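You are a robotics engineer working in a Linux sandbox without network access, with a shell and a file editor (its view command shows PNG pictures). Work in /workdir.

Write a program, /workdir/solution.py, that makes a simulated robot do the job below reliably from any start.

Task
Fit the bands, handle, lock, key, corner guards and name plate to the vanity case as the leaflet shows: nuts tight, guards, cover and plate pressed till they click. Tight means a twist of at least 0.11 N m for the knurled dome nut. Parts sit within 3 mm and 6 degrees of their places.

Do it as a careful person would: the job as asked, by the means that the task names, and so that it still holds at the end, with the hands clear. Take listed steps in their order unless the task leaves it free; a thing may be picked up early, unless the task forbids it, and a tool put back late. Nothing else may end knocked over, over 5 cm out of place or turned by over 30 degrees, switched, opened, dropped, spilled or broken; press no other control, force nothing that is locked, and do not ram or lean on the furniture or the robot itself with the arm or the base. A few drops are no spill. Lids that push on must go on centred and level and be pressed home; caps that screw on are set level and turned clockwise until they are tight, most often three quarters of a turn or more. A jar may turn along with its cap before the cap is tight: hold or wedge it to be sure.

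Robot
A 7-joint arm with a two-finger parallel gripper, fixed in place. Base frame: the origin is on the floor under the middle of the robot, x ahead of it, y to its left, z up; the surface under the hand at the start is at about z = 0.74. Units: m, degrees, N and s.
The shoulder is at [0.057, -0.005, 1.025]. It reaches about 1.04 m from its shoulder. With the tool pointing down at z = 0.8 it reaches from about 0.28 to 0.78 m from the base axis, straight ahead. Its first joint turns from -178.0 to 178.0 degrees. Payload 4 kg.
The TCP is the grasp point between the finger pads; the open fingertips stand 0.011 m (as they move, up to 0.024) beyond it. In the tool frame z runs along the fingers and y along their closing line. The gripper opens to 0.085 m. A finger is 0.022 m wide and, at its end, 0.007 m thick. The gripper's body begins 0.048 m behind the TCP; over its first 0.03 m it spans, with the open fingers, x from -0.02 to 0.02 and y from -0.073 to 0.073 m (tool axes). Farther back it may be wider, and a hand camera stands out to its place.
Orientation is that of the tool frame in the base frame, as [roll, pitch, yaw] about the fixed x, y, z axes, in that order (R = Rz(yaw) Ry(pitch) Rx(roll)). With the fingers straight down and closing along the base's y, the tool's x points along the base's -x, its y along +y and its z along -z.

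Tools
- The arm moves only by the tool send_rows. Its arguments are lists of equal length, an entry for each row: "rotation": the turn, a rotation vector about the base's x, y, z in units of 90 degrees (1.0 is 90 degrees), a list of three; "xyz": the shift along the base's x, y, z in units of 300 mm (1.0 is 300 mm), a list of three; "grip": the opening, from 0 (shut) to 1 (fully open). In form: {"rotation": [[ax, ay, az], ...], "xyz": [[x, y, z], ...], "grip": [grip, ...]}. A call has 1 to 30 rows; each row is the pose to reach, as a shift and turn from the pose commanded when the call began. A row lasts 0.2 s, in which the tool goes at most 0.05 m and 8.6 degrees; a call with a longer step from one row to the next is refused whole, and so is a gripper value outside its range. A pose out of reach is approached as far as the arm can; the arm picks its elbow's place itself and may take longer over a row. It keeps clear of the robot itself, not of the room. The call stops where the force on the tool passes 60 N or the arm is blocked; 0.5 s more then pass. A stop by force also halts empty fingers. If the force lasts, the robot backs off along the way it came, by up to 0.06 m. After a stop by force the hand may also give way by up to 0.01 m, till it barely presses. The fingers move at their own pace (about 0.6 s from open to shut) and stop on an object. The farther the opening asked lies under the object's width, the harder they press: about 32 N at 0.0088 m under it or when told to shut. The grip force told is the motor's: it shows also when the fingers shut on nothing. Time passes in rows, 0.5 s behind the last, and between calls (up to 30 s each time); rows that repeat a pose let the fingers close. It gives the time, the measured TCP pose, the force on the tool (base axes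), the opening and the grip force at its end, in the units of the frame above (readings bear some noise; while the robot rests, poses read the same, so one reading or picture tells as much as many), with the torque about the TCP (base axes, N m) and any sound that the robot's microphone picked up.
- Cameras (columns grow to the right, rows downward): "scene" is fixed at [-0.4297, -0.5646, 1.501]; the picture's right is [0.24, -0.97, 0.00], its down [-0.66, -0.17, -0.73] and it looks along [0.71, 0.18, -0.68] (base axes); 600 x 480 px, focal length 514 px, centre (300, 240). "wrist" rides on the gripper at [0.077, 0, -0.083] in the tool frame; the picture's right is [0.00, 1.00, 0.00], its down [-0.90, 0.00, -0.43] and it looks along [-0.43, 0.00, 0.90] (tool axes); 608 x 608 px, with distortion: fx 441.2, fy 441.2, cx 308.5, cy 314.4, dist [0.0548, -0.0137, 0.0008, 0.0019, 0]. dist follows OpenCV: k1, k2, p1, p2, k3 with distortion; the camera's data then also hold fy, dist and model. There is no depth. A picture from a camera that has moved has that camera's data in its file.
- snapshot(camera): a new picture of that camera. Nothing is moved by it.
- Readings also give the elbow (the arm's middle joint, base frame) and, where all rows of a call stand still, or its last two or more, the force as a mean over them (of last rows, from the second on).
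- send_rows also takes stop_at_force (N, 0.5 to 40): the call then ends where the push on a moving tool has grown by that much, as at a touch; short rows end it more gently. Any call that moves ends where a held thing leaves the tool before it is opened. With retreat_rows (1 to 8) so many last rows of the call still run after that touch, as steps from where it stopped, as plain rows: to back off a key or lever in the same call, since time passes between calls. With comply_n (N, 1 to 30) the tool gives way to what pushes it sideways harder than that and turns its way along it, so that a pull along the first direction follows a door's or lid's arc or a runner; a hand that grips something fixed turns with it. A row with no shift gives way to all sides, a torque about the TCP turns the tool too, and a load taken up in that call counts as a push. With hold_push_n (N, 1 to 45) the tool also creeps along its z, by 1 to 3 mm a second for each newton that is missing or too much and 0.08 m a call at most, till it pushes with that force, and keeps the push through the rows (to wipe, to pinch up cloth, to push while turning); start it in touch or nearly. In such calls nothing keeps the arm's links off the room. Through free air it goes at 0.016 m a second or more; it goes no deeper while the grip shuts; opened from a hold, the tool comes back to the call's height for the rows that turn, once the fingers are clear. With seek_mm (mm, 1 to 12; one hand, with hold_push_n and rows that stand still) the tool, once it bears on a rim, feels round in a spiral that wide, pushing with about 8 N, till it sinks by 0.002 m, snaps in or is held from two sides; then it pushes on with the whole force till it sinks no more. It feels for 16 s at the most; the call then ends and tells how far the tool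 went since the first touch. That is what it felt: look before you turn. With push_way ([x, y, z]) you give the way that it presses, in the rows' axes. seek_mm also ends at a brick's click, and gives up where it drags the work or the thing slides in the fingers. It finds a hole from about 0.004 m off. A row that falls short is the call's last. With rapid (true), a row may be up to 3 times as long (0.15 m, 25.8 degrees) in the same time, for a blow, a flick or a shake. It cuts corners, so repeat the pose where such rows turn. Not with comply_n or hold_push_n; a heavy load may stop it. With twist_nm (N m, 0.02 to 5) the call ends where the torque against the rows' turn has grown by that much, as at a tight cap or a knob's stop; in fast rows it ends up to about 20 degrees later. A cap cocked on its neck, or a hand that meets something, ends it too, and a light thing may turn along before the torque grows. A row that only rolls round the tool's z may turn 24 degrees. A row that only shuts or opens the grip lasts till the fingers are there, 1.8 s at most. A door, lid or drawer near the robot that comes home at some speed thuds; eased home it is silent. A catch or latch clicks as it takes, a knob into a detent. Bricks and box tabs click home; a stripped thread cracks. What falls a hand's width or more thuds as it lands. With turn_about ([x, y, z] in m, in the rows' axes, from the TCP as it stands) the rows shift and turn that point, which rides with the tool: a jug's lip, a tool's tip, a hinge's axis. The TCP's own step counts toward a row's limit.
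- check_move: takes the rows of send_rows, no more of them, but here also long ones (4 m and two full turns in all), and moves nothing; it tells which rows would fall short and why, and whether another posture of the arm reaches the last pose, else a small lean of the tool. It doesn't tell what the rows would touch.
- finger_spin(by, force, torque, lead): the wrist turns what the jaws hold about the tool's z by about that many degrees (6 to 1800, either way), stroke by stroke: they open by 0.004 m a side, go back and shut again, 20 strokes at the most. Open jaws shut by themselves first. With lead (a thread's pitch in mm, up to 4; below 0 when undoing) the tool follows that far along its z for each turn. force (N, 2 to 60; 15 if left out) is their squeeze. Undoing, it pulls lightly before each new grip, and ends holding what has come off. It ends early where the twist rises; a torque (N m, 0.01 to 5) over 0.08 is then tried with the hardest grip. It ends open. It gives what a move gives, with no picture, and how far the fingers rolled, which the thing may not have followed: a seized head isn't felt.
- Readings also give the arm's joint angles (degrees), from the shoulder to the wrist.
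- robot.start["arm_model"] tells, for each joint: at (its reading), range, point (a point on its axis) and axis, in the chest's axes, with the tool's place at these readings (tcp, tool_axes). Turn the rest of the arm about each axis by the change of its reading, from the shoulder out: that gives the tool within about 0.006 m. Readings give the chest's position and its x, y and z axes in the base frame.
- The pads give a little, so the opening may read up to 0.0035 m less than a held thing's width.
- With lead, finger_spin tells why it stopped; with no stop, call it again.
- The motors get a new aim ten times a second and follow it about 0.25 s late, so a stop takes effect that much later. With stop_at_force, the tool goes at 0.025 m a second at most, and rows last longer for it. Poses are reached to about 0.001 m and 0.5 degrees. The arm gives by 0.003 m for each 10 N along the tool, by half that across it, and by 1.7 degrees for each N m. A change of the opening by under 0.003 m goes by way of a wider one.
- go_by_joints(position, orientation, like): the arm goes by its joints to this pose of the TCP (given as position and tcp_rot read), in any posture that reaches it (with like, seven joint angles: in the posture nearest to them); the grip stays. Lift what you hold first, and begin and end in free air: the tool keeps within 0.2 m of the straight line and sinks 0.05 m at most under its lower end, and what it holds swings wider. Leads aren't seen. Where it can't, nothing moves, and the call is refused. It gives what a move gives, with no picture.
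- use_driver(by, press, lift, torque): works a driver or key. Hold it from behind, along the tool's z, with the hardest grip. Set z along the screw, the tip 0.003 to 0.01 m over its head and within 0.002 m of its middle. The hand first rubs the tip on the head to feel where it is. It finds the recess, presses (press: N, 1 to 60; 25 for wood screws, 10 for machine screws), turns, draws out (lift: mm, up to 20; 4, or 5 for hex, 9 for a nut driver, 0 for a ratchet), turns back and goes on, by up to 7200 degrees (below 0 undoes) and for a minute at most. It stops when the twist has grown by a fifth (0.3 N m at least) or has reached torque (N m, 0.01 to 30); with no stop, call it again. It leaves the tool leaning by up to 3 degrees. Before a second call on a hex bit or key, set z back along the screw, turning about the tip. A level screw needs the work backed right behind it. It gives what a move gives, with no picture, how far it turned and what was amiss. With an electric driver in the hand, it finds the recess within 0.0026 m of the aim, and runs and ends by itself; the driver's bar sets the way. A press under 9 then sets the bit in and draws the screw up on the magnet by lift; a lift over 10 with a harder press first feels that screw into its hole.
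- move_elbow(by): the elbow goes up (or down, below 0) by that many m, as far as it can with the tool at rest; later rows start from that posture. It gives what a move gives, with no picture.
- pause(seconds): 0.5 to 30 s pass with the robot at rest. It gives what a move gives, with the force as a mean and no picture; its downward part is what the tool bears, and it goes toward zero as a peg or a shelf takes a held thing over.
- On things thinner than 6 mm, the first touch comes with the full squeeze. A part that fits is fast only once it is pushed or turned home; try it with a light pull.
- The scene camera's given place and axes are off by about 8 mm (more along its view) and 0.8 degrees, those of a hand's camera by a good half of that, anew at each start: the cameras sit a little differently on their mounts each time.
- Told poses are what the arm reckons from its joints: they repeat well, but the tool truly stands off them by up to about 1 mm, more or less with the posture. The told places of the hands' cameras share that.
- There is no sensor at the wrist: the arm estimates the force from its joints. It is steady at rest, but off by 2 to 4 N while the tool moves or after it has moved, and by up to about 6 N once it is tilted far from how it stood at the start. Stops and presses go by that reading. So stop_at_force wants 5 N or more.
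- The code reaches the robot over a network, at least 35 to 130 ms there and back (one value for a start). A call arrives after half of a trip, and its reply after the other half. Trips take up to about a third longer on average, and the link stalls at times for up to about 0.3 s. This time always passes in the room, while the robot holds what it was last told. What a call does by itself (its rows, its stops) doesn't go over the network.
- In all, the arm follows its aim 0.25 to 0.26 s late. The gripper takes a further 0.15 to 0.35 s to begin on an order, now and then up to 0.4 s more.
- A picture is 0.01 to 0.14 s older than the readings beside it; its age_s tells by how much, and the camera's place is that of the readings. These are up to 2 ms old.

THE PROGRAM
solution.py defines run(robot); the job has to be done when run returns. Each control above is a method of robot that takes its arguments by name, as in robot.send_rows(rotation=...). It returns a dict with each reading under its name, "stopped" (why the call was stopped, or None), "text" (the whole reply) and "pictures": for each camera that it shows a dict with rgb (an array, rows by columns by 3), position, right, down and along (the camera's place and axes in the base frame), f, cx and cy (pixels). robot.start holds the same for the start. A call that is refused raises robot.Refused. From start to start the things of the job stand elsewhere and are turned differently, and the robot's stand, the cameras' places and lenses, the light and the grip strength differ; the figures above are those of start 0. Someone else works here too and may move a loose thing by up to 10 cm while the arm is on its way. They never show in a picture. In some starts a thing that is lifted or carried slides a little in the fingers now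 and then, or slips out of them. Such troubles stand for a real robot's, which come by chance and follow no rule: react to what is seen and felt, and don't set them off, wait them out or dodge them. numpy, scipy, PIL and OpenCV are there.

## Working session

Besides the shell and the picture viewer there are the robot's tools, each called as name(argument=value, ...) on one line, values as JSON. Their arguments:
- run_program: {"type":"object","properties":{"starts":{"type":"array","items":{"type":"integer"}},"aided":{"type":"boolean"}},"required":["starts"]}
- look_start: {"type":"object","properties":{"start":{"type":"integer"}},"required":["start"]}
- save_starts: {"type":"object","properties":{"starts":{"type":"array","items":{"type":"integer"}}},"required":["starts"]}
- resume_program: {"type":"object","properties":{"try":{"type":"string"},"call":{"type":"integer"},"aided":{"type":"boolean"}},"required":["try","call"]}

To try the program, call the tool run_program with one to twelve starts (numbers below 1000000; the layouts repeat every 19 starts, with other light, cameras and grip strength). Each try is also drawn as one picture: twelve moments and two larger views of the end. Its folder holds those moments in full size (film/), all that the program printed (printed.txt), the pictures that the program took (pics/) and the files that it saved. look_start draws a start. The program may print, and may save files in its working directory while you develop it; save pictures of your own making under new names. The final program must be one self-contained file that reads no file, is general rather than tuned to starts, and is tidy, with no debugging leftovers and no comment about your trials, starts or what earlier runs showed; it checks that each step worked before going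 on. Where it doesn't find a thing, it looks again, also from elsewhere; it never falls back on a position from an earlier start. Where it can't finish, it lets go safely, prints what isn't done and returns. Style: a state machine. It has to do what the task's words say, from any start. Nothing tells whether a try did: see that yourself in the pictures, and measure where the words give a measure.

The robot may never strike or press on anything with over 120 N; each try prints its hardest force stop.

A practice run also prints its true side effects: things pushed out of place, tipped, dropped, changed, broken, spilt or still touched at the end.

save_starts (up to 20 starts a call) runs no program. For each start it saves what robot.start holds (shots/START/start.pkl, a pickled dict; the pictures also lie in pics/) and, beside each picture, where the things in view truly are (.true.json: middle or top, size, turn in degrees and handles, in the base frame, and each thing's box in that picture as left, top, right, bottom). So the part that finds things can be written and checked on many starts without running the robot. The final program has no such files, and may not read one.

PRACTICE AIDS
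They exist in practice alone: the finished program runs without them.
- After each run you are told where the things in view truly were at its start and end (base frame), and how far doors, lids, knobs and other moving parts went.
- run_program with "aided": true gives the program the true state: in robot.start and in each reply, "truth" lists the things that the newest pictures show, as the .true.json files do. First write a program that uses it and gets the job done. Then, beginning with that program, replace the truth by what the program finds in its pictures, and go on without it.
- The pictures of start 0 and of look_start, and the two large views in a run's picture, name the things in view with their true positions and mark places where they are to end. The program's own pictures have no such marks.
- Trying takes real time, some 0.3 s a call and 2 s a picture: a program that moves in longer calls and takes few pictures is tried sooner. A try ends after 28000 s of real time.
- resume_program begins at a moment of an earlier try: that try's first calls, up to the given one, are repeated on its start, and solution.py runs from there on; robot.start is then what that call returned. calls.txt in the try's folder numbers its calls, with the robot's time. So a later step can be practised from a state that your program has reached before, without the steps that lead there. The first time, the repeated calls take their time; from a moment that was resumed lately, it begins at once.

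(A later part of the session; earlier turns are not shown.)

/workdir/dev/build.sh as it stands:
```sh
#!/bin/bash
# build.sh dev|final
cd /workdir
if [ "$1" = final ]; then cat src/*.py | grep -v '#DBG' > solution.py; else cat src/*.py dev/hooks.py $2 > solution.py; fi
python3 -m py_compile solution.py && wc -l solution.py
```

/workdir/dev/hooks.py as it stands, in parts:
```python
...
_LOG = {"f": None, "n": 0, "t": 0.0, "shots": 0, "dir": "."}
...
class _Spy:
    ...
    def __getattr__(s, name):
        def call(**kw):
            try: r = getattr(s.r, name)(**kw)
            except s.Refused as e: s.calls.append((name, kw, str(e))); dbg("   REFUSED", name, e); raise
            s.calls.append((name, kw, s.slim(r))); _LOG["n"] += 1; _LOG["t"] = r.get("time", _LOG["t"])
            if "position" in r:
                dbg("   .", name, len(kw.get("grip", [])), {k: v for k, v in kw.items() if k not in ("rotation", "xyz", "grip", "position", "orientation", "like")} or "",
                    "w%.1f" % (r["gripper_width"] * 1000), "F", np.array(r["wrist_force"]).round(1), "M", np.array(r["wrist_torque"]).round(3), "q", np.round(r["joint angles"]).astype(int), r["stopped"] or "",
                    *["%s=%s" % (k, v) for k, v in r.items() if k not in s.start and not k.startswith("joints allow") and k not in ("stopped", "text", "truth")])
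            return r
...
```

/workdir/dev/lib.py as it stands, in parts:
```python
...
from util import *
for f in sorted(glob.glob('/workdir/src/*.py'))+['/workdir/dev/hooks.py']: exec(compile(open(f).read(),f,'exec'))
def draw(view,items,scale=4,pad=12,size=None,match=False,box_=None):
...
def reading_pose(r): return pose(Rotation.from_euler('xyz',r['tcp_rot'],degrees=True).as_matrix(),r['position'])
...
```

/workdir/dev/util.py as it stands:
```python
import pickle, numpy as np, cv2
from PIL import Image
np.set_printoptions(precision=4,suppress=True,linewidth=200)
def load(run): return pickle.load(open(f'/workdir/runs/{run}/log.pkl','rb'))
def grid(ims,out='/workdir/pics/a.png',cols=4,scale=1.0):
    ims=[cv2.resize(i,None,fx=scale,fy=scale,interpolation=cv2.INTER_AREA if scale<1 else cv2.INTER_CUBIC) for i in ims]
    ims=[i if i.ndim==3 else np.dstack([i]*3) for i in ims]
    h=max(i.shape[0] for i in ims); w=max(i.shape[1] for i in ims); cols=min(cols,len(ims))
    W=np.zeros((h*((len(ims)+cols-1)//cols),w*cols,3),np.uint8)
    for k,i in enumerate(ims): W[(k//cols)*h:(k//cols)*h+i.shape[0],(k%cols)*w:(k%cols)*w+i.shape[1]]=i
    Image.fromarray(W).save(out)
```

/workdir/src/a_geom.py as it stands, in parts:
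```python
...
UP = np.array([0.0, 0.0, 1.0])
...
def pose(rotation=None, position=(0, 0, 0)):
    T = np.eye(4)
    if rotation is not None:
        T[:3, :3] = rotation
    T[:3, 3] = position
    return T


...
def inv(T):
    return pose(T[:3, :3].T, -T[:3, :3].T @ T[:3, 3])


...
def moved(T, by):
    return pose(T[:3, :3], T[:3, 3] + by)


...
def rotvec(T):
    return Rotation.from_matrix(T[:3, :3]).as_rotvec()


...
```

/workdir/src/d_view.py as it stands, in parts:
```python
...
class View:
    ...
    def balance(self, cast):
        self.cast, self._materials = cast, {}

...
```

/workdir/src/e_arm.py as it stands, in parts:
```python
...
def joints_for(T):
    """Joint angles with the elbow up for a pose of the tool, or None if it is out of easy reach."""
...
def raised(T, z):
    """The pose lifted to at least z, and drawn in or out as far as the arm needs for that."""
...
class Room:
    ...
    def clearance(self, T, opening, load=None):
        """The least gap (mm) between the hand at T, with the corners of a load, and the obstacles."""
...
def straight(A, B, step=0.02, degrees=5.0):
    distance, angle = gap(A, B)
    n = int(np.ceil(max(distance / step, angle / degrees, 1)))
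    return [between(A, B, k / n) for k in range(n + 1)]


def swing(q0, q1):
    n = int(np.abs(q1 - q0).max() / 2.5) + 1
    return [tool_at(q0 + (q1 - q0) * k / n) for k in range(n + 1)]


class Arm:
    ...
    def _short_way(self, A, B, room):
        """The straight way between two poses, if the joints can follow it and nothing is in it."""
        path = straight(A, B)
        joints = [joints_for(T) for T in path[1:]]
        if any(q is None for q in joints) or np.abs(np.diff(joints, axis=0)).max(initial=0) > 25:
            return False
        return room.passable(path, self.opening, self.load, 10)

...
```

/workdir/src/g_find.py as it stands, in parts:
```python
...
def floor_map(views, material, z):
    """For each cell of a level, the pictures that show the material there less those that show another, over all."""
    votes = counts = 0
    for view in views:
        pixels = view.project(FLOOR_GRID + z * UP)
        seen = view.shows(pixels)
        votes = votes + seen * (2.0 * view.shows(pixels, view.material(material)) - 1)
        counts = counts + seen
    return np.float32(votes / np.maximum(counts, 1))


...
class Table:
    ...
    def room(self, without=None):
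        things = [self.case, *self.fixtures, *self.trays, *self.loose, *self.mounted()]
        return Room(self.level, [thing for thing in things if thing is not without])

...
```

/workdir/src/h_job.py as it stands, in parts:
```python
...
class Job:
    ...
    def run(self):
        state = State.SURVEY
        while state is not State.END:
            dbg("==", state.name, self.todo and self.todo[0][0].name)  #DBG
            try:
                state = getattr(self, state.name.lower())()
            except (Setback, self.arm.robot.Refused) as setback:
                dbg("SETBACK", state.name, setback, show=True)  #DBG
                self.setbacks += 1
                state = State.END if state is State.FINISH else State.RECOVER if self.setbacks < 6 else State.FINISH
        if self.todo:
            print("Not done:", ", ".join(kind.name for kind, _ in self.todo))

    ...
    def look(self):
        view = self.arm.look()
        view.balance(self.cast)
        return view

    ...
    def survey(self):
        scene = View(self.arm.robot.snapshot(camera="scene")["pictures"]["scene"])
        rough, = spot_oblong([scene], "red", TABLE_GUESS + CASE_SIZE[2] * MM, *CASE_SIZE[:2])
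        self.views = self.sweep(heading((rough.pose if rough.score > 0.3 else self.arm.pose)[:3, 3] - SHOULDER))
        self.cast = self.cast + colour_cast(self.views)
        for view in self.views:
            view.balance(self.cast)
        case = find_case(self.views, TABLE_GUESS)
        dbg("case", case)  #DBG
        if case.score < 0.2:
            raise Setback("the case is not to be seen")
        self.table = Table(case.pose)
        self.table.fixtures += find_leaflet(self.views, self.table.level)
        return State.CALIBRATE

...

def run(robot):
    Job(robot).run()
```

```bash
cd /workdir && grep -n -A200 'CHOOSE' runs/007_start0/log.txt | cut -d- -f2- | cut -c1-260 | head -60; echo; grep -A200 'CHOOSE' runs/007_start6/log.txt | cut -c1-330
```

```text
47:34 58s == CHOOSE corner guard
34 58s == INSPECT corner guard
35 92s    . send_rows 15  w85.1 F [ 0.9 -0.6 -0.3] M [ 0.03 -0.01  0.02] q [-81  60  11  45   2  65 130] 
37 94s    . send_rows 9  w85.1 F [ 1.3 -0.1  0.8] M [ 0.05  0.23 -0.05] q [-110   66   -5   41  -27   73  119] 
38 94s match Fit(0.85 892 [60.1 -717.2 770.4 y47.5 t42.9])
38 94s refine Fit(0.80 892 [60.1 -717.2 770.4 y47.5 t42.9]) Fit(0.78 893 [59.8 -717.0 770.3 y48.1 t42.2])
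38 94s part 
   <corner guard 0.84 [59.8 -717.0 770.3 y48.1 t42.2]>
38 94s == PLAN corner guard
38 94s grasp Pinch(centre=(-13.75, -13.75, 8), spin=30, width=19, depth=4, floor=3, cost=0.0) [-4.4 -8.3 28.5 y-150.0 t132.0] 31.000 3.166 None [564.4 270.9 762.0 y63.5 t42.2]
38 94s == PICK corner guard
39 96s    . send_rows 1  w31.4 F [ 1.6 -0.1  0.8] M [ 0.09  0.3  -0.12] q [-110   66   -5   41  -27   73  119]  mean force=[1.44, -0.02, 0.91]
40 98s    . send_rows 3  w31.4 F [ 1.5 -0.5  0.2] M [ 0.09  0.15 -0.07] q [-109   63   -5   35  -26   81  114] 
41 104s    . go_by_joints 0  w31.4 F [0.8 0.  0.2] M [-0.11  0.06 -0.04] q [-84  62   3  30   8  82  -5] 
42 106s    . send_rows 4  w31.4 F [ 0.  -0.5  1. ] M [ 0.13 -0.13 -0.02] q [-84  69   3  31   8  74  -5] 
43 106s refine Fit(0.79 1370 [59.8 -717.0 770.1 y48.2 t41.8]) Fit(0.79 1370 [59.8 -717.0 770.2 y48.1 t42.2])
43 106s before grasp Fit(0.79 1370 [59.8 -717.0 770.2 y48.1 t42.2]) (0.846 477.310)
44 107s    . send_rows 2  w31.4 F [ 0.5 -1.1  0.4] M [0.17 0.   0.14] q [-84  71   3  30   8  73  -6] 
45 108s    . send_rows 2  w31.4 F [ 0.4 -0.7  0.9] M [ 0.05 -0.17  0.11] q [-84  71   3  30   8  74  -6] 
46 109s    . send_rows 2  w31.4 F [ 0.  -1.   1.1] M [ 0.21 -0.17  0.04] q [-84  70   3  31   8  72  -6] 
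47 110s    . send_rows 1 {'stop_at_force': 9} w31.4 F [ 0.7 -1.7  0.2] M [ 0.18 -0.08 -0.01] q [-84  72   3  30   8  72  -5] 
47 110s at grasp [-0.78 0.15 0.83 | -0.1 -0.1 -0.4]
48 111s    . send_rows 1  w18.8 F [ 0.2 -1.6  0. ] M [ 0.14 -0.03 -0.02] q [-84  72   3  30   8  72  -5]  mean force=[0.32, -1.56, -0.06]
49 113s    . send_rows 4  w18.8 F [-0.5 -1.2 -0.2] M [ 0.1  -0.17  0.  ] q [-84  70   3  28   8  76  -5] 
49 113s == SET_ASIDE corner guard
50 114s    . send_rows 4  w18.8 F [ 1.  -0.5 -0.6] M [-0.06  0.04  0.02] q [-84  62   4  29   7  83  -3] 
51 117s    . go_by_joints 0  w18.8 F [ 1.5 -1.1  0.5] M [0.08 0.17 0.06] q [-84  14   1  76   0  90  -4] 
52 123s    . go_by_joints 0  w18.8 F [-0.2 -0.9  0.2] M [ 0.15 -0.12  0.05] q [  29   52    3   52    2   88 -101] 
53 125s    . send_rows 4  w18.8 F [ 1.8 -0.6 -0.7] M [ 0.07  0.17 -0.09] q [  29   57    2   60    4   74 -103] 
54 125s held Fit(0.89 341 [564.3 269.8 791.4 y63.4 t42.0]) [0.28 0.05 0.47 | 1.0 -0.3 0.6]
55 126s    . send_rows 3  w18.8 F [ 1.8 -0.7 -0.3] M [ 0.01  0.11 -0.06] q [  29   60    1   58    4   74 -102] 
56 127s    . send_rows 2  w18.8 F [ 1.7 -0.6 -0.3] M [ 0.02  0.11 -0.08] q [  29   60    1   58    4   74 -102] 
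57 128s    . send_rows 2  w18.8 F [ 1.8 -0.4  0.1] M [-0.02  0.1  -0.01] q [  29   60    2   58    4   74 -102] 
58 130s    . send_rows 6 {'stop_at_force': 5} w18.8 F [ 1.3 -0.8 -0.5] M [ 0.06  0.14 -0.01] q [  29   61    2   59    4   73 -102] 
59 131s    . send_rows 1  w23.8 F [ 1.3 -0.7 -0.3] M [-0.01 -0.04  0.  ] q [  29   61    2   59    4   73 -102]  mean force=[1.3, -0.76, -0.31] heard=thud
60 132s    . send_rows 3  w23.8 F [ 1.2 -0.7 -0.9] M [-0.05  0.12 -0.08] q [  29   59    2   55    3   78 -102] 
60 132s == INSPECT corner guard
61 133s    . send_rows 2  w23.8 F [2.  0.2 0.4] M [-0.12  0.24 -0.01] q [ 32  59  -1  49   4  84 -96] 
62 135s    . send_rows 1  w85.1 F [ 0.9 -0.3  0.1] M [ 0.07  0.06 -0.06] q [ 32  59  -1  49   4  84 -96]  mean force=[1.09, -0.35, 0.11]
64 138s    . send_rows 8  w85.1 F [ 1.1 -1.2 -0.2] M [0.21 0.07 0.05] q [  19   40   -2   89  -16   42 -117] 
65 138s match Fit(0.00 915 [591.5 253.8 761.2 y-56.5 t43.5])
65 138s SETBACK INSPECT the corner guard is not where it was
65 138s == RECOVER corner guard
65 138s == FINISH corner guard
65 138s cpu 47.915

34 60s == CHOOSE corner guard
34 60s == INSPECT corner guard
35 94s    . send_rows 14  w85.2 F [-0.3  0.5 -0.5] M [-0.08  0.02  0.12] q [-77  29  14 112  11  31 119] 
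37 96s    . send_rows 8  w85.2 F [ 1.7  0.2 -1.2] M [ 0.16  0.24 -0.08] q [-94  43  13  83 -13  68 105] 
38 96s match Fit(0.89 878 [9.3 -457.2 765.9 y179.5 t52.2])
38 96s refine Fit(0.85 878 [9.3 -457.2 765.9 y179.5 t52.2]) Fit(0.45 889 [11.0 -460.3 765.3 y-173.4 t42.3])
38 96s part 
   <corner guard 0.84 [9.3 -457.2 765.9 y179.5 t52.2]>
38 96s == PLAN corner guard
38 96s grasp Pinch(centre=(-13.75, -13.75, 8), spin=75, width=19, depth=4, floor=3, cost=0.0) [-13.2 -11.8 30.9 y-105.0 t156.0] 25.000 2.901 [-150.0 85.0 0.0 y90.0 t0.0] [446.09 -134.53 824.42 | -0.0 0.2 -0.7]
38 96s == PICK corner guard
39 98s    . send_rows 1  w25.2 F [ 0.1 -1.  -0.3] M [ 0.25  0.01 -0.21] q [-94  43  13  83 -13  68 105]  mean force=[0.05, -0.78, -0.47]
40 100s    . send_rows 3  w25.2 F [ 1.3  0.4 -0.9] M [-0.01  0.23 -0.18] q [-94  39  14  79 -11  76 104] 
41 104s    . go_by_joints 0  w25.2 F [-1.5  0.8 -0.2] M [-0.24 -0.32  0.31] q [-81  13   0 131  55  20 113] 
42 106s    . send_rows 4  w25.2 F [ 1.4  1.7 -0.8] M [-0.34  0.05  0.29] q [-41  45  60 139  60 -26 102] 
43 106s refine Fit(0.84 1284 [9.3 -457.2 765.9 y179.4 t52.2]) Fit(0.42 1278 [10.8 -460.1 764.0 y-173.1 t42.3])
43 106s before grasp Fit(0.84 1284 [9.3 -457.2 765.9 y179.4 t52.2]) (0.845 405.597)
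44 107s    . send_rows 2  w25.2 F [ 0.7 -0.4  1.8] M [ 0.04 -0.13  0.12] q [-43  49  59 138  57 -29 103] 
45 108s    . send_rows 2  w25.2 F [1.6 0.8 0.8] M [-0.09  0.12  0.22] q [-42  50  59 138  56 -30 104] 
46 109s    . send_rows 2  w25.2 F [1.5 2.7 0.8] M [-0.32  0.12  0.31] q [-42  49  59 138  57 -28 103] 
47 110s    . send_rows 1 {'stop_at_force': 9} w25.2 F [-2.1  3.8  0.6] M [-0.58 -0.23  0.6 ] q [-44  53  58 137  55 -31 104] 
47 110s at grasp [0.11 0.16 0.83 | 0.0 0.1 -0.3]
48 112s    . send_rows 1  w18.9 F [-0.6  1.3  1.6] M [-0.27 -0.21  0.21] q [-45  52  58 137  55 -32 104]  mean force=[-0.57, 1.82, 0.83]
49 113s    . send_rows 4  w18.9 F [ 2.1  0.7 -0.3] M [-0.14  0.01  0.1 ] q [-44  45  58 136  61 -25 101] 
49 113s == PLACE corner guard
50 116s    . send_rows 4  w18.9 F [-0.7  1.2 -1.1] M [-0.44 -0.17  0.24] q [-81  14   3 129  51  18 120] 
50 116s    REFUSED go_by_joints it found no way there; nothing moved
51 122s    . send_rows 30  w18.9 F [ 0.4  0.8 -0.2] M [-0.26 -0.09  0.18] q [-52  14   8 112  32  40  48] 
52 129s    . send_rows 30  w18.9 F [ 2.6  1.1 -0.3] M [-0.21  0.32 -0.03] q [-26  14  10  96  17  62 -27] 
53 136s    . send_rows 30  w18.9 F [ 0.6  0.  -2.8] M [-0.06  0.07 -0.09] q [  -2   14    9   79    1   86 -102] 
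54 137s    . send_rows 6  w18.9 F [ 0.7 -0.2 -0.3] M [-0.01  0.03 -0.18] q [   3   14    9   76   -2   90 -117] 
55 140s    . go_by_joints 0  w18.9 F [ 0.2  1.9 -1.1] M [-0.32  0.03  0.26] q [  -5   24   -1  107   29   58 -120] 
56 140s held Fit(0.81 303 [446.09 -133.88 886.00 | -0.4 0.0 -0.3]) [-1.19 -0.14 0.48 | 0.4 0.3 -0.4]
56 140s case Fit(0.95 1541 [360.3 -284.2 825.5 y-90.7 t0.3]) [0.73 0.99 0.67 | -0.0 -0.0 -0.0]
57 141s    . send_rows 2  w18.9 F [-0.5  1.8  0.3] M [-0.17 -0.03  0.11] q [  -4   28    0  109   30   52 -122] 
58 141s held Fit(0.81 290 [448.11 -136.63 847.13 | -2.5 1.4 -3.5]) [-0.11 0.00 0.44 | -1.6 2.3 2.8]
58 141s case Fit(0.95 1053 [360.5 -284.0 825.5 y-90.7 t0.3]) [-0.24 0.20 -0.04 | 0.0 0.0 0.0]
59 142s    . send_rows 2  w18.9 F [1.2 2.2 0.1] M [-0.35  0.06  0.12] q [  -7   27   -1  111   29   49 -118] 
60 143s    . send_rows 2  w18.9 F [-0.1  1.5  0.2] M [-0.29 -0.15  0.07] q [  -6   27   -1  111   30   49 -119] 
61 144s    . send_rows 2  w18.9 F [1.2 0.2 0.3] M [-0.05  0.07 -0.01] q [  -6   27   -1  111   30   49 -119] 
62 146s    . send_rows 12 {'stop_at_force': 6} w18.9 F [ 0.  -0.3  0. ] M [-0.03 -0.08  0.19] q [  -6   27   -1  112   30   48 -119] stopped in row 6: the force on the tool changed by as much as was asked; the commanded pose now lies on the row's line, as far along as the tool got stopped in row 6=the force on the tool changed b
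62 146s seated [-0.22 -0.29 16.20 | -0.2 -0.0 0.3] [ 0.  -0.3  0. ]
64 147s    . send_rows 3 {'hold_push_n': 8, 'push_way': [0, 0, -1]} w18.9 F [ 0.6  2.  -0.4] M [-0.19 -0.03  0.26] q [  -6   28    0  112   30   47 -120]  mean force=[1.22, 1.14, -0.24]
64 147s pressed 8 [-0.08 -0.18 7.00 | -0.2 -0.0 0.3] [ 0.6  2.  -0.4] .6, -119.8]
elbow: [0.259, -0.0249, 1.3949]
joints allow a turn about the tool's z of: [150.0, -330.0]
chest position: [0.0, 0.0, 1.025]
chest axes: [[1.0, 0.0, 0.0], [0.0, 1.0, 0.0], [0.0, 0.0, 1.0]]
65 148s    . send_rows 3 {'hold_push_n': 14, 'push_way': [0, 0, -1]} w18.9 F [-0.9  1.7 15.6] M [-0.23  0.15  0.26] q [  -5   30    0  113   31   45 -121]  mean force=[0.51, 1.71, 8.29] heard=snap
65 148s pressed 14 [0.14 0.38 -2.49 | -0.3 -0.2 0.4] [-0.9  1.7 15.6] 9, 1.3908]
joints allow a turn about the tool's z of: [150.0, -330.0]
chest position: [-0.0002, 0.0001, 1.025]
chest axes: [[1.0, 0.0, 0.0003], [0.0, 1.0, -0.0001], [-0.0003, 0.0001, 1.0]]
heard: snap
66 149s    . send_rows 3 {'hold_push_n': 20, 'push_way': [0, 0, -1]} w18.9 F [-0.1  1.6 18.1] M [-0.25  0.23  0.19] q [  -5   30    0  113   31   45 -121]  mean force=[-0.63, 1.82, 17.02]
66 149s pressed 20 [0.31 0.46 -3.77 | -0.3 -0.3 0.3] [-0.1  1.6 18.1] [0.267, -0.0231, 1.39]
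joints allow a turn about the tool's z of: [150.0, -330.0]
chest position: [-0.0003, 0.0001, 1.025]
chest axes: [[1.0, 0.0, 0.0003], [0.0, 1.0, -0.0001], [-0.0003, 0.0001, 1.0]]
67 150s    . send_rows 3 {'hold_push_n': 28, 'push_way': [0, 0, -1]} w18.9 F [-4.2  2.1 26.7] M [-0.23  0.25  0.29] q [  -5   30    0  113   31   45 -121]  mean force=[-3.6, 2.23, 25.43]
67 150s pressed 28 [0.37 0.46 -4.09 | -0.3 -0.2 0.3] [-4.2  2.1 26.7] [0.268, -0.0229, 1.39]
joints allow a turn about the tool's z of: [150.0, -330.0]
chest position: [-0.0005, 0.0001, 1.025]
chest axes: [[1.0, 0.0, 0.0005], [0.0, 1.0, -0.0002], [-0.0005, 0.0002, 1.0]]
68 152s    . send_rows 3 {'hold_push_n': 36, 'push_way': [0, 0, -1]} w18.9 F [-6.4  1.8 36.3] M [-0.09  0.23  0.31] q [  -5   30    1  113   31   45 -121]  mean force=[-6.27, 2.07, 34.74]
68 152s pressed 36 [0.35 0.40 -4.22 | -0.4 -0.2 0.3] [-6.4  1.8 36.3] 0.268, -0.0229, 1.39]
joints allow a turn about the tool's z of: [150.0, -330.0]
chest position: [-0.0008, 0.0003, 1.0248]
chest axes: [[1.0, 0.0, 0.0007], [0.0, 1.0, -0.0002], [-0.0007, 0.0002, 1.0]]
69 154s    . send_rows 1  w24.0 F [ 1.7  1.2 -0.1] M [-0.21  0.24  0.16] q [  -5   30    1  113   31   45 -121]  mean force=[1.49, 1.09, 0.39]
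70 155s    . send_rows 3  w24.0 F [-0.4  1.1  1. ] M [-0.16 -0.23  0.11] q [  -4   28    0  112   29   48 -120] 
70 155s == VERIFY corner guard
71 157s    . send_rows 6  w24.0 F [0.9 1.9 0. ] M [-0.19 -0.01 -0.04] q [   8   24   -6  117   42   54 -107] 
72 159s    . send_rows 1  w85.2 F [2.3 0.9 0. ] M [ 0.01  0.09 -0.1 ] q [   8   24   -6  117   42   54 -107]  mean force=[2.33, 0.8, 0.04]
74 161s    . send_rows 8  w85.2 F [0.5 1.1 0.9] M [-0.38 -0.01 -0.01] q [-18  32  -4  88   5  72 -99] 
75 161s case Fit(0.72 1909 [360.9 -284.1 826.0 y-90.6 t0.3]) [0.05 0.44 0.45 | 0.1 -0.1 0.1]
75 161s verify Fit(0.73 805 [447.13 -135.50 823.72 | 0.7 0.2 -0.6]) [-0.39 -0.51 -1.42 | 0.9 -0.0 0.1]
75 161s == CHOOSE corner guard
75 161s == INSPECT corner guard
76 164s    . send_rows 12  w85.2 F [-1.   1.1 -2.7] M [-0.23 -0.04  0.04] q [ -41   53   14   60  -12   68 -129] 
78 167s    . send_rows 8  w85.2 F [1.4 0.  0.6] M [-0.18  0.07  0.1 ] q [ -18   64   21   53   14   76 -113] 
79 167s match Fit(0.84 897 [467.1 -459.2 760.8 y174.8 t44.7])
79 167s refine Fit(0.78 897 [467.1 -459.2 760.8 y174.7 t44.8]) Fit(0.77 901 [466.6 -459.6 760.9 y176.4 t42.2])
79 167s part 
   <corner guard 0.79 [466.6 -459.6 760.9 y176.4 t42.2]>
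79 167s == PLAN corner guard
79 167s grasp Pinch(centre=(-13.75, -13.75, 8), spin=30, width=19, depth=4, floor=3, cost=0.0) [-13.8 -13.7 28.9 y-150.0 t180.0] 31.000 1.113 [-150.0 -85.0 0.0 y180.0 t0.0] [277.5 -133.2 825.7 y89.4 t0.3]
79 167s == PICK corner guard
80 169s    . send_rows 1  w30.8 F [0.3 1.3 0.3] M [-0.44 -0.05  0.28] q [ -18   64   21   53   14   76 -113]  mean force=[0.07, 1.1, 0.18]
81 170s    . send_rows 3  w30.8 F [1.7 1.1 0.3] M [-0.37  0.15  0.13] q [ -19   58   20   48   15   86 -109] 
82 179s    . go_by_joints 0  w30.8 F [ 0.3  1.5 -0.7] M [-0.37 -0.07  0.24] q [-25  55  -2  59  42  83  46] 
83 180s    . send_rows 4  w30.8 F [1.6 1.1 0.8] M [-0.38  0.1   0.27] q [-24  64   0  62  43  74  39] 
84 180s refine Fit(0.69 1418 [466.5 -460.0 761.0 y176.3 t41.1]) Fit(0.68 1422 [466.6 -459.7 761.2 y175.8 t42.2])
84 180s before grasp Fit(0.68 1422 [466.6 -459.7 761.2 y175.8 t42.2]) (0.738 519.701)
85 181s    . send_rows 2  w30.8 F [ 0.   2.1 -0.7] M [-0.47 -0.18  0.39] q [-25  65   0  62  43  72  39] 
86 182s    . send_rows 2  w30.8 F [-0.3  1.2  0.3] M [-0.33 -0.27  0.34] q [-25  65   0  62  43  72  39] 
87 183s    . send_rows 2  w30.8 F [-0.4  1.5  0.1] M [-0.39 -0.28  0.35] q [-25  65   0  62  43  72  39] 
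88 185s    . send_rows 1 {'stop_at_force': 9} w30.8 F [0.4 2.  1.2] M [-0.36 -0.16  0.43] q [-26  66   0  63  43  70  38] 
88 185s at grasp [0.05 1.14 0.13 | 0.1 0.1 -0.1]
89 186s    . send_rows 1  w18.9 F [0.7 1.  0.7] M [-0.34 -0.04  0.3 ] q [-26  66   0  63  43  70  38]  mean force=[0.42, 1.24, 0.44]
90 187s    . send_rows 4  w18.9 F [-0.6  2.1 -1.2] M [-0.53 -0.14  0.27] q [-26  63   0  63  43  72  40] 
90 187s == PLACE corner guard
90 187s SETBACK PLACE there is no free way for the hand
90 187s == RECOVER corner guard
90 187s == FINISH corner guard
90 187s cpu 55.536
```

```bash
cd /workdir && cat > dev/replay.py <<'E'
"replay(run, upto) -> Job after the recorded calls; pictures come from the run's pics/"
from lib import *
import lib, sys
class End(BaseException): pass
def calls_of(run):
    C=pickle.load(open(f'/workdir/runs/{run}/calls.pkl','rb')); files=[f for f in sorted(glob.glob(f'/workdir/runs/{run}/pics/*.png'),key=lambda f:int(os.path.basename(f).split('_')[0])) if '/000_' not in f]
    for c,f in zip([c for c in C if c[0]=='snapshot'],files): c[2]['file']=f
    return C
def withpic(c):
    r=dict(c[2]); cam=c[1]['camera']; r['pictures']={cam:dict(r['pictures'][cam],rgb=np.array(Image.open(r['file']).convert('RGB')))}; return r
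class Fake:
    class Refused(Exception): pass
    def __init__(s,run,upto=10**9): s.C=calls_of(run); s.start=s.C[0][2]; s.i=0; s.n=0; s.upto=upto
    def __getattr__(s,name):
        def call(**kw):
            s.i+=1
            if s.i>=len(s.C) or s.n>=s.upto: raise End()
            c=s.C[s.i]
            if c[0]!=name: print('diverged at',s.n,name,c[0]); raise End()
            if isinstance(c[2],str): raise s.Refused(c[2])
            s.n+=1; lib._LOG['n']=s.n
            return withpic(c) if name=='snapshot' else c[2]
        return call
class Unp(pickle.Unpickler):
    def persistent_load(s,k): return None if k=='-' else eval(k,vars(lib))
def state(run,n):
    "the job as it stood at the last change of state at or before call n; job.V(k) is the view taken as call k"
    import io
    S=[x for x in pickle.load(open(f'/workdir/runs/{run}/states.pkl','rb')) if x[0]<=n][-1]; d=Unp(io.BytesIO(S[2])).load(); memo={}
    def build(x):
        if id(x) in memo: return memo[id(x)]
        if isinstance(x,dict) and '__c' in x:
            o=memo[id(x)]=object.__new__(getattr(lib,x['__c'])); o.__dict__.update({k:build(v) for k,v in x.items() if k!='__c'}); return o
        if isinstance(x,(list,tuple)): o=memo[id(x)]=type(x)(map(build,x)); return o
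        return x
    job=build(d); C=[c for c in calls_of(run) if not isinstance(c[2],str)]
    def V(k):
        class R:
            start=[c[2] for c in C[:k] if 'position' in c[2]][-1]
            def snapshot(s,camera): return withpic(C[k])
        a=Arm(R()); a.camera_error=job.arm.camera_error; v=a.look(); v.balance(job.cast); return v
    job.V=V; job.C=C; job.shots=[k for k,c in enumerate(C) if c[0]=='snapshot' and c[1]['camera']=='wrist']; job.at=S[:2]; lib._LOG['print']=True
    return job
E
python3 - <<'E'
s=open('/workdir/dev/hooks.py').read()
s=s.replace('''def run(robot):''','''def keep(job, name):
    import io
    names = {id(v): k for k, v in globals().items() if isinstance(v, (Shape, Kind))}
    names.update({id(v.shape): k + ".shape" for k, v in globals().items() if isinstance(v, Kind)})
    memo = {}
    def plain(x):
        if id(x) in memo: return memo[id(x)]
        if id(x) in names or isinstance(x, (View, _Spy)): return x
        if isinstance(x, (list, tuple)): o = memo[id(x)] = type(x)(map(plain, x)); return o
        if isinstance(x, (Job, Arm, Table, Thing, Grasp, Pinch, Fit)):
            o = memo[id(x)] = {"__c": type(x).__name__}; o.update({k: plain(v) for k, v in vars(x).items()}); return o
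        return x
    class P(pickle.Pickler):
        def persistent_id(s, x): return "-" if isinstance(x, (View, _Spy, Enum, Exception)) else names.get(id(x))
    if _LOG["f"]: b = io.BytesIO(); P(b).dump(plain(job)); _LOG.setdefault("states", []).append((_LOG["n"], name, b.getvalue()))
def run(robot):''')
s=s.rstrip()+'; pickle.dump(_LOG.get("states", []), open("states.pkl", "wb"))\n'
s=s.replace('''r["stopped"] or "",''','''(r["stopped"] or "")[8:70],''').replace('''not k.startswith("joints allow") and''','''not k.startswith(("joints allow", "stopped", "mean force")) and''')
open('/workdir/dev/hooks.py','w').write(s)
s=open('/workdir/src/h_job.py').read()
s=s.replace('''self.todo[0][0].name)  #DBG
''','''self.todo[0][0].name); keep(self, state.name)  #DBG
''')
open('/workdir/src/h_job.py','w').write(s)
E
cat > dev/shots.py <<'E'
"shots.py run tag|all first last [scale]"
from util import *
import sys
S=[s for r in sys.argv[1].split(',') for s in pickle.load(open(f'runs/{r}/shots.pkl','rb'))]; a,b=map(int,sys.argv[3:5]); k=float(sys.argv[5]) if len(sys.argv)>5 else .6
grid([cv2.imdecode(i,1) for n,t,i in S if a<=n<=b and sys.argv[2] in(t,'all')],cols=int(1550/500/k),scale=k)
E
./py - <<'E'
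from replay import *
C=[c for c in calls_of('007_start6') if not isinstance(c[2],str)]
cmd=None
for n,(name,kw,r) in enumerate(C):
    if 'position' not in r: continue
    T=reading_pose(r)
    if name=='go_by_joints': cmd=pose(Rotation.from_euler('xyz',kw['orientation'],degrees=True).as_matrix(),kw['position']); d=np.zeros(3)
    elif name=='send_rows' and cmd is not None:
        d=np.array(kw['xyz'][-1])*.3; cmd=pose(Rotation.from_rotvec(np.array(kw['rotation'][-1])*np.pi/2).as_matrix()@cmd[:3,:3],cmd[:3,3]+d)
    if 55<=n<=61 or n>=82: print(n,name[:4],'cmd',(d*1000).round(2),'moved',((T-P)[:3,3]*1000).round(2),'err',((T-cmd)[:3,3]*1000).round(2),np.degrees(rotvec(T@inv(cmd))).round(2))
    P=T
E
```

```text
55 go_b cmd [0. 0. 0.] moved [ -43.1 -121.6 -206. ] err [-0.61 -0.25 -0.47] [ 0.09 -0.07 -0.2 ]
57 send cmd [  1.19  -1.46 -38.08] moved [  1.7  -1.6 -37.6] err [-0.1  -0.39  0.01] [-0.12  0.07  0.17]
59 send cmd [-0.81 -0.42 -2.03] moved [-1.1 -0.1 -2.5] err [-0.39 -0.07 -0.46] [0.23 0.09 0.03]
60 send cmd [ 0.29 -0.32  0.47] moved [ 1.3 -0.1  1.2] err [0.63 0.16 0.27] [ 0.06  0.05 -0.14]
61 send cmd [-1.01 -0.22 -0.73] moved [-1.3 -0.4 -1. ] err [ 0.34 -0.02  0.01] [-0.11  0.02 -0.31]
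82 go_b cmd [0. 0. 0.] moved [-22.4 -11.5   0.6] err [-0.   -0.04  0.32] [-0.17 -0.16  0.12]
83 send cmd [   0.      0.04 -115.03] moved [   0.1    0.  -115. ] err [ 0.09 -0.08  0.35] [-0.17  0.01 -0.02]
85 send cmd [ -8.4  -10.64 -14.56] moved [ -8.6 -10.4 -14.9] err [-0.1   0.15  0.01] [-0.07  0.01 -0.  ]
86 send cmd [ 0.2  -0.24  0.34] moved [0.  0.  0.2] err [-0.3   0.39 -0.13] [ 0.03 -0.    0.02]
87 send cmd [ 0.2  -0.24  0.14] moved [0. 0. 0.] err [-0.5   0.62 -0.28] [ 0.13 -0.01  0.04]
88 send cmd [ -6.37  -7.87 -10.97] moved [ -5.7  -8.8 -10.9] err [ 0.17 -0.3  -0.21] [ 0.22 -0.01  0.06]
89 send cmd [0. 0. 0.] moved [ 0.  -0.2  0.2] err [ 0.17 -0.5  -0.01] [ 0.22 -0.01  0.06]
90 send cmd [ 0.  0. 30.] moved [-0.4  0.4 29.6] err [-0.23 -0.1  -0.41] [ 0.29  0.03 -0.01]
```

```bash
cd /workdir && ./py - <<'E' 2>&1 | tail -30
from replay import *
j=Job(Fake('007_start6'))
try: j.run()
except End: pass
a=j.arm; room=j.table.room(); goal=moved(j.grasp.goal@inv(j.held),UP*.063); print(ps(goal),joints_for(goal),joints_for(a.pose))
for h in (.17,.24,.31,.38):
    e=[raised(T,room.table+h) for T in (a.pose,goal)]; print(h,[T is not None and ps(T) for T in e])
    if any(T is None for T in e): continue
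    print(a._short_way(a.pose,e[0],room),a._short_way(goal,e[1],room),[round(room.clearance(T,19,a.load)) for T in straight(a.pose,e[0])],[round(room.clearance(T,19,a.load)) for T in swing(*map(joints_for,e))][::4])
v=[j.arm.look]
Image.fromarray(np.uint8(j.table.bare*255)).resize((630,720),0).save('pics/a.png')
E
```

```text
Not done: corner guard, corner guard, corner guard, band, band, saddle, saddle, handle, bridge, bridge, nut, nut, nut, nut, lock barrel, name plate, lock cover, key
[291.2 -147.0 917.6] yaw -60.6 tilt 179.7 [-32.124   6.304   0.    127.149   0.381  46.618 -28.752] [-26.206  63.229   0.     62.939  42.839  72.501  40.16 ]
0.17 ['[488.9 -434.8 909.9] yaw 29.5 tilt 137.9', '[291.2 -147.0 917.6] yaw -60.6 tilt 179.7']
False True [6, 6, 7, 11, 14, 20, 30] [30, 26, 26, 33, 37, 26, 26, 27]
0.24 ['[488.9 -434.8 979.9] yaw 29.5 tilt 137.9', '[291.2 -147.0 979.9] yaw -60.6 tilt 179.7']
False True [6, 6, 7, 10, 14, 19, 28, 38, 47, 50, 50] [50, 50, 50, 50, 50, 50, 50, 50, 50]
0.31 ['[488.9 -434.8 1049.9] yaw 29.5 tilt 137.9', '[291.2 -147.0 1049.9] yaw -60.6 tilt 179.7']
False True [6, 6, 8, 11, 14, 22, 32, 42, 50, 50, 50, 50, 50, 50] [50, 50, 50, 50, 50, 50, 50, 50, 50, 50]
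0.38 ['[488.9 -434.8 1119.9] yaw 29.5 tilt 137.9', '[291.2 -147.0 1119.9] yaw -60.6 tilt 179.7']
False True [6, 6, 8, 11, 14, 21, 31, 41, 50, 50, 50, 50, 50, 50, 50, 50, 50, 50] [50, 50, 50, 50, 50, 50, 50, 50, 50, 50, 50]
```

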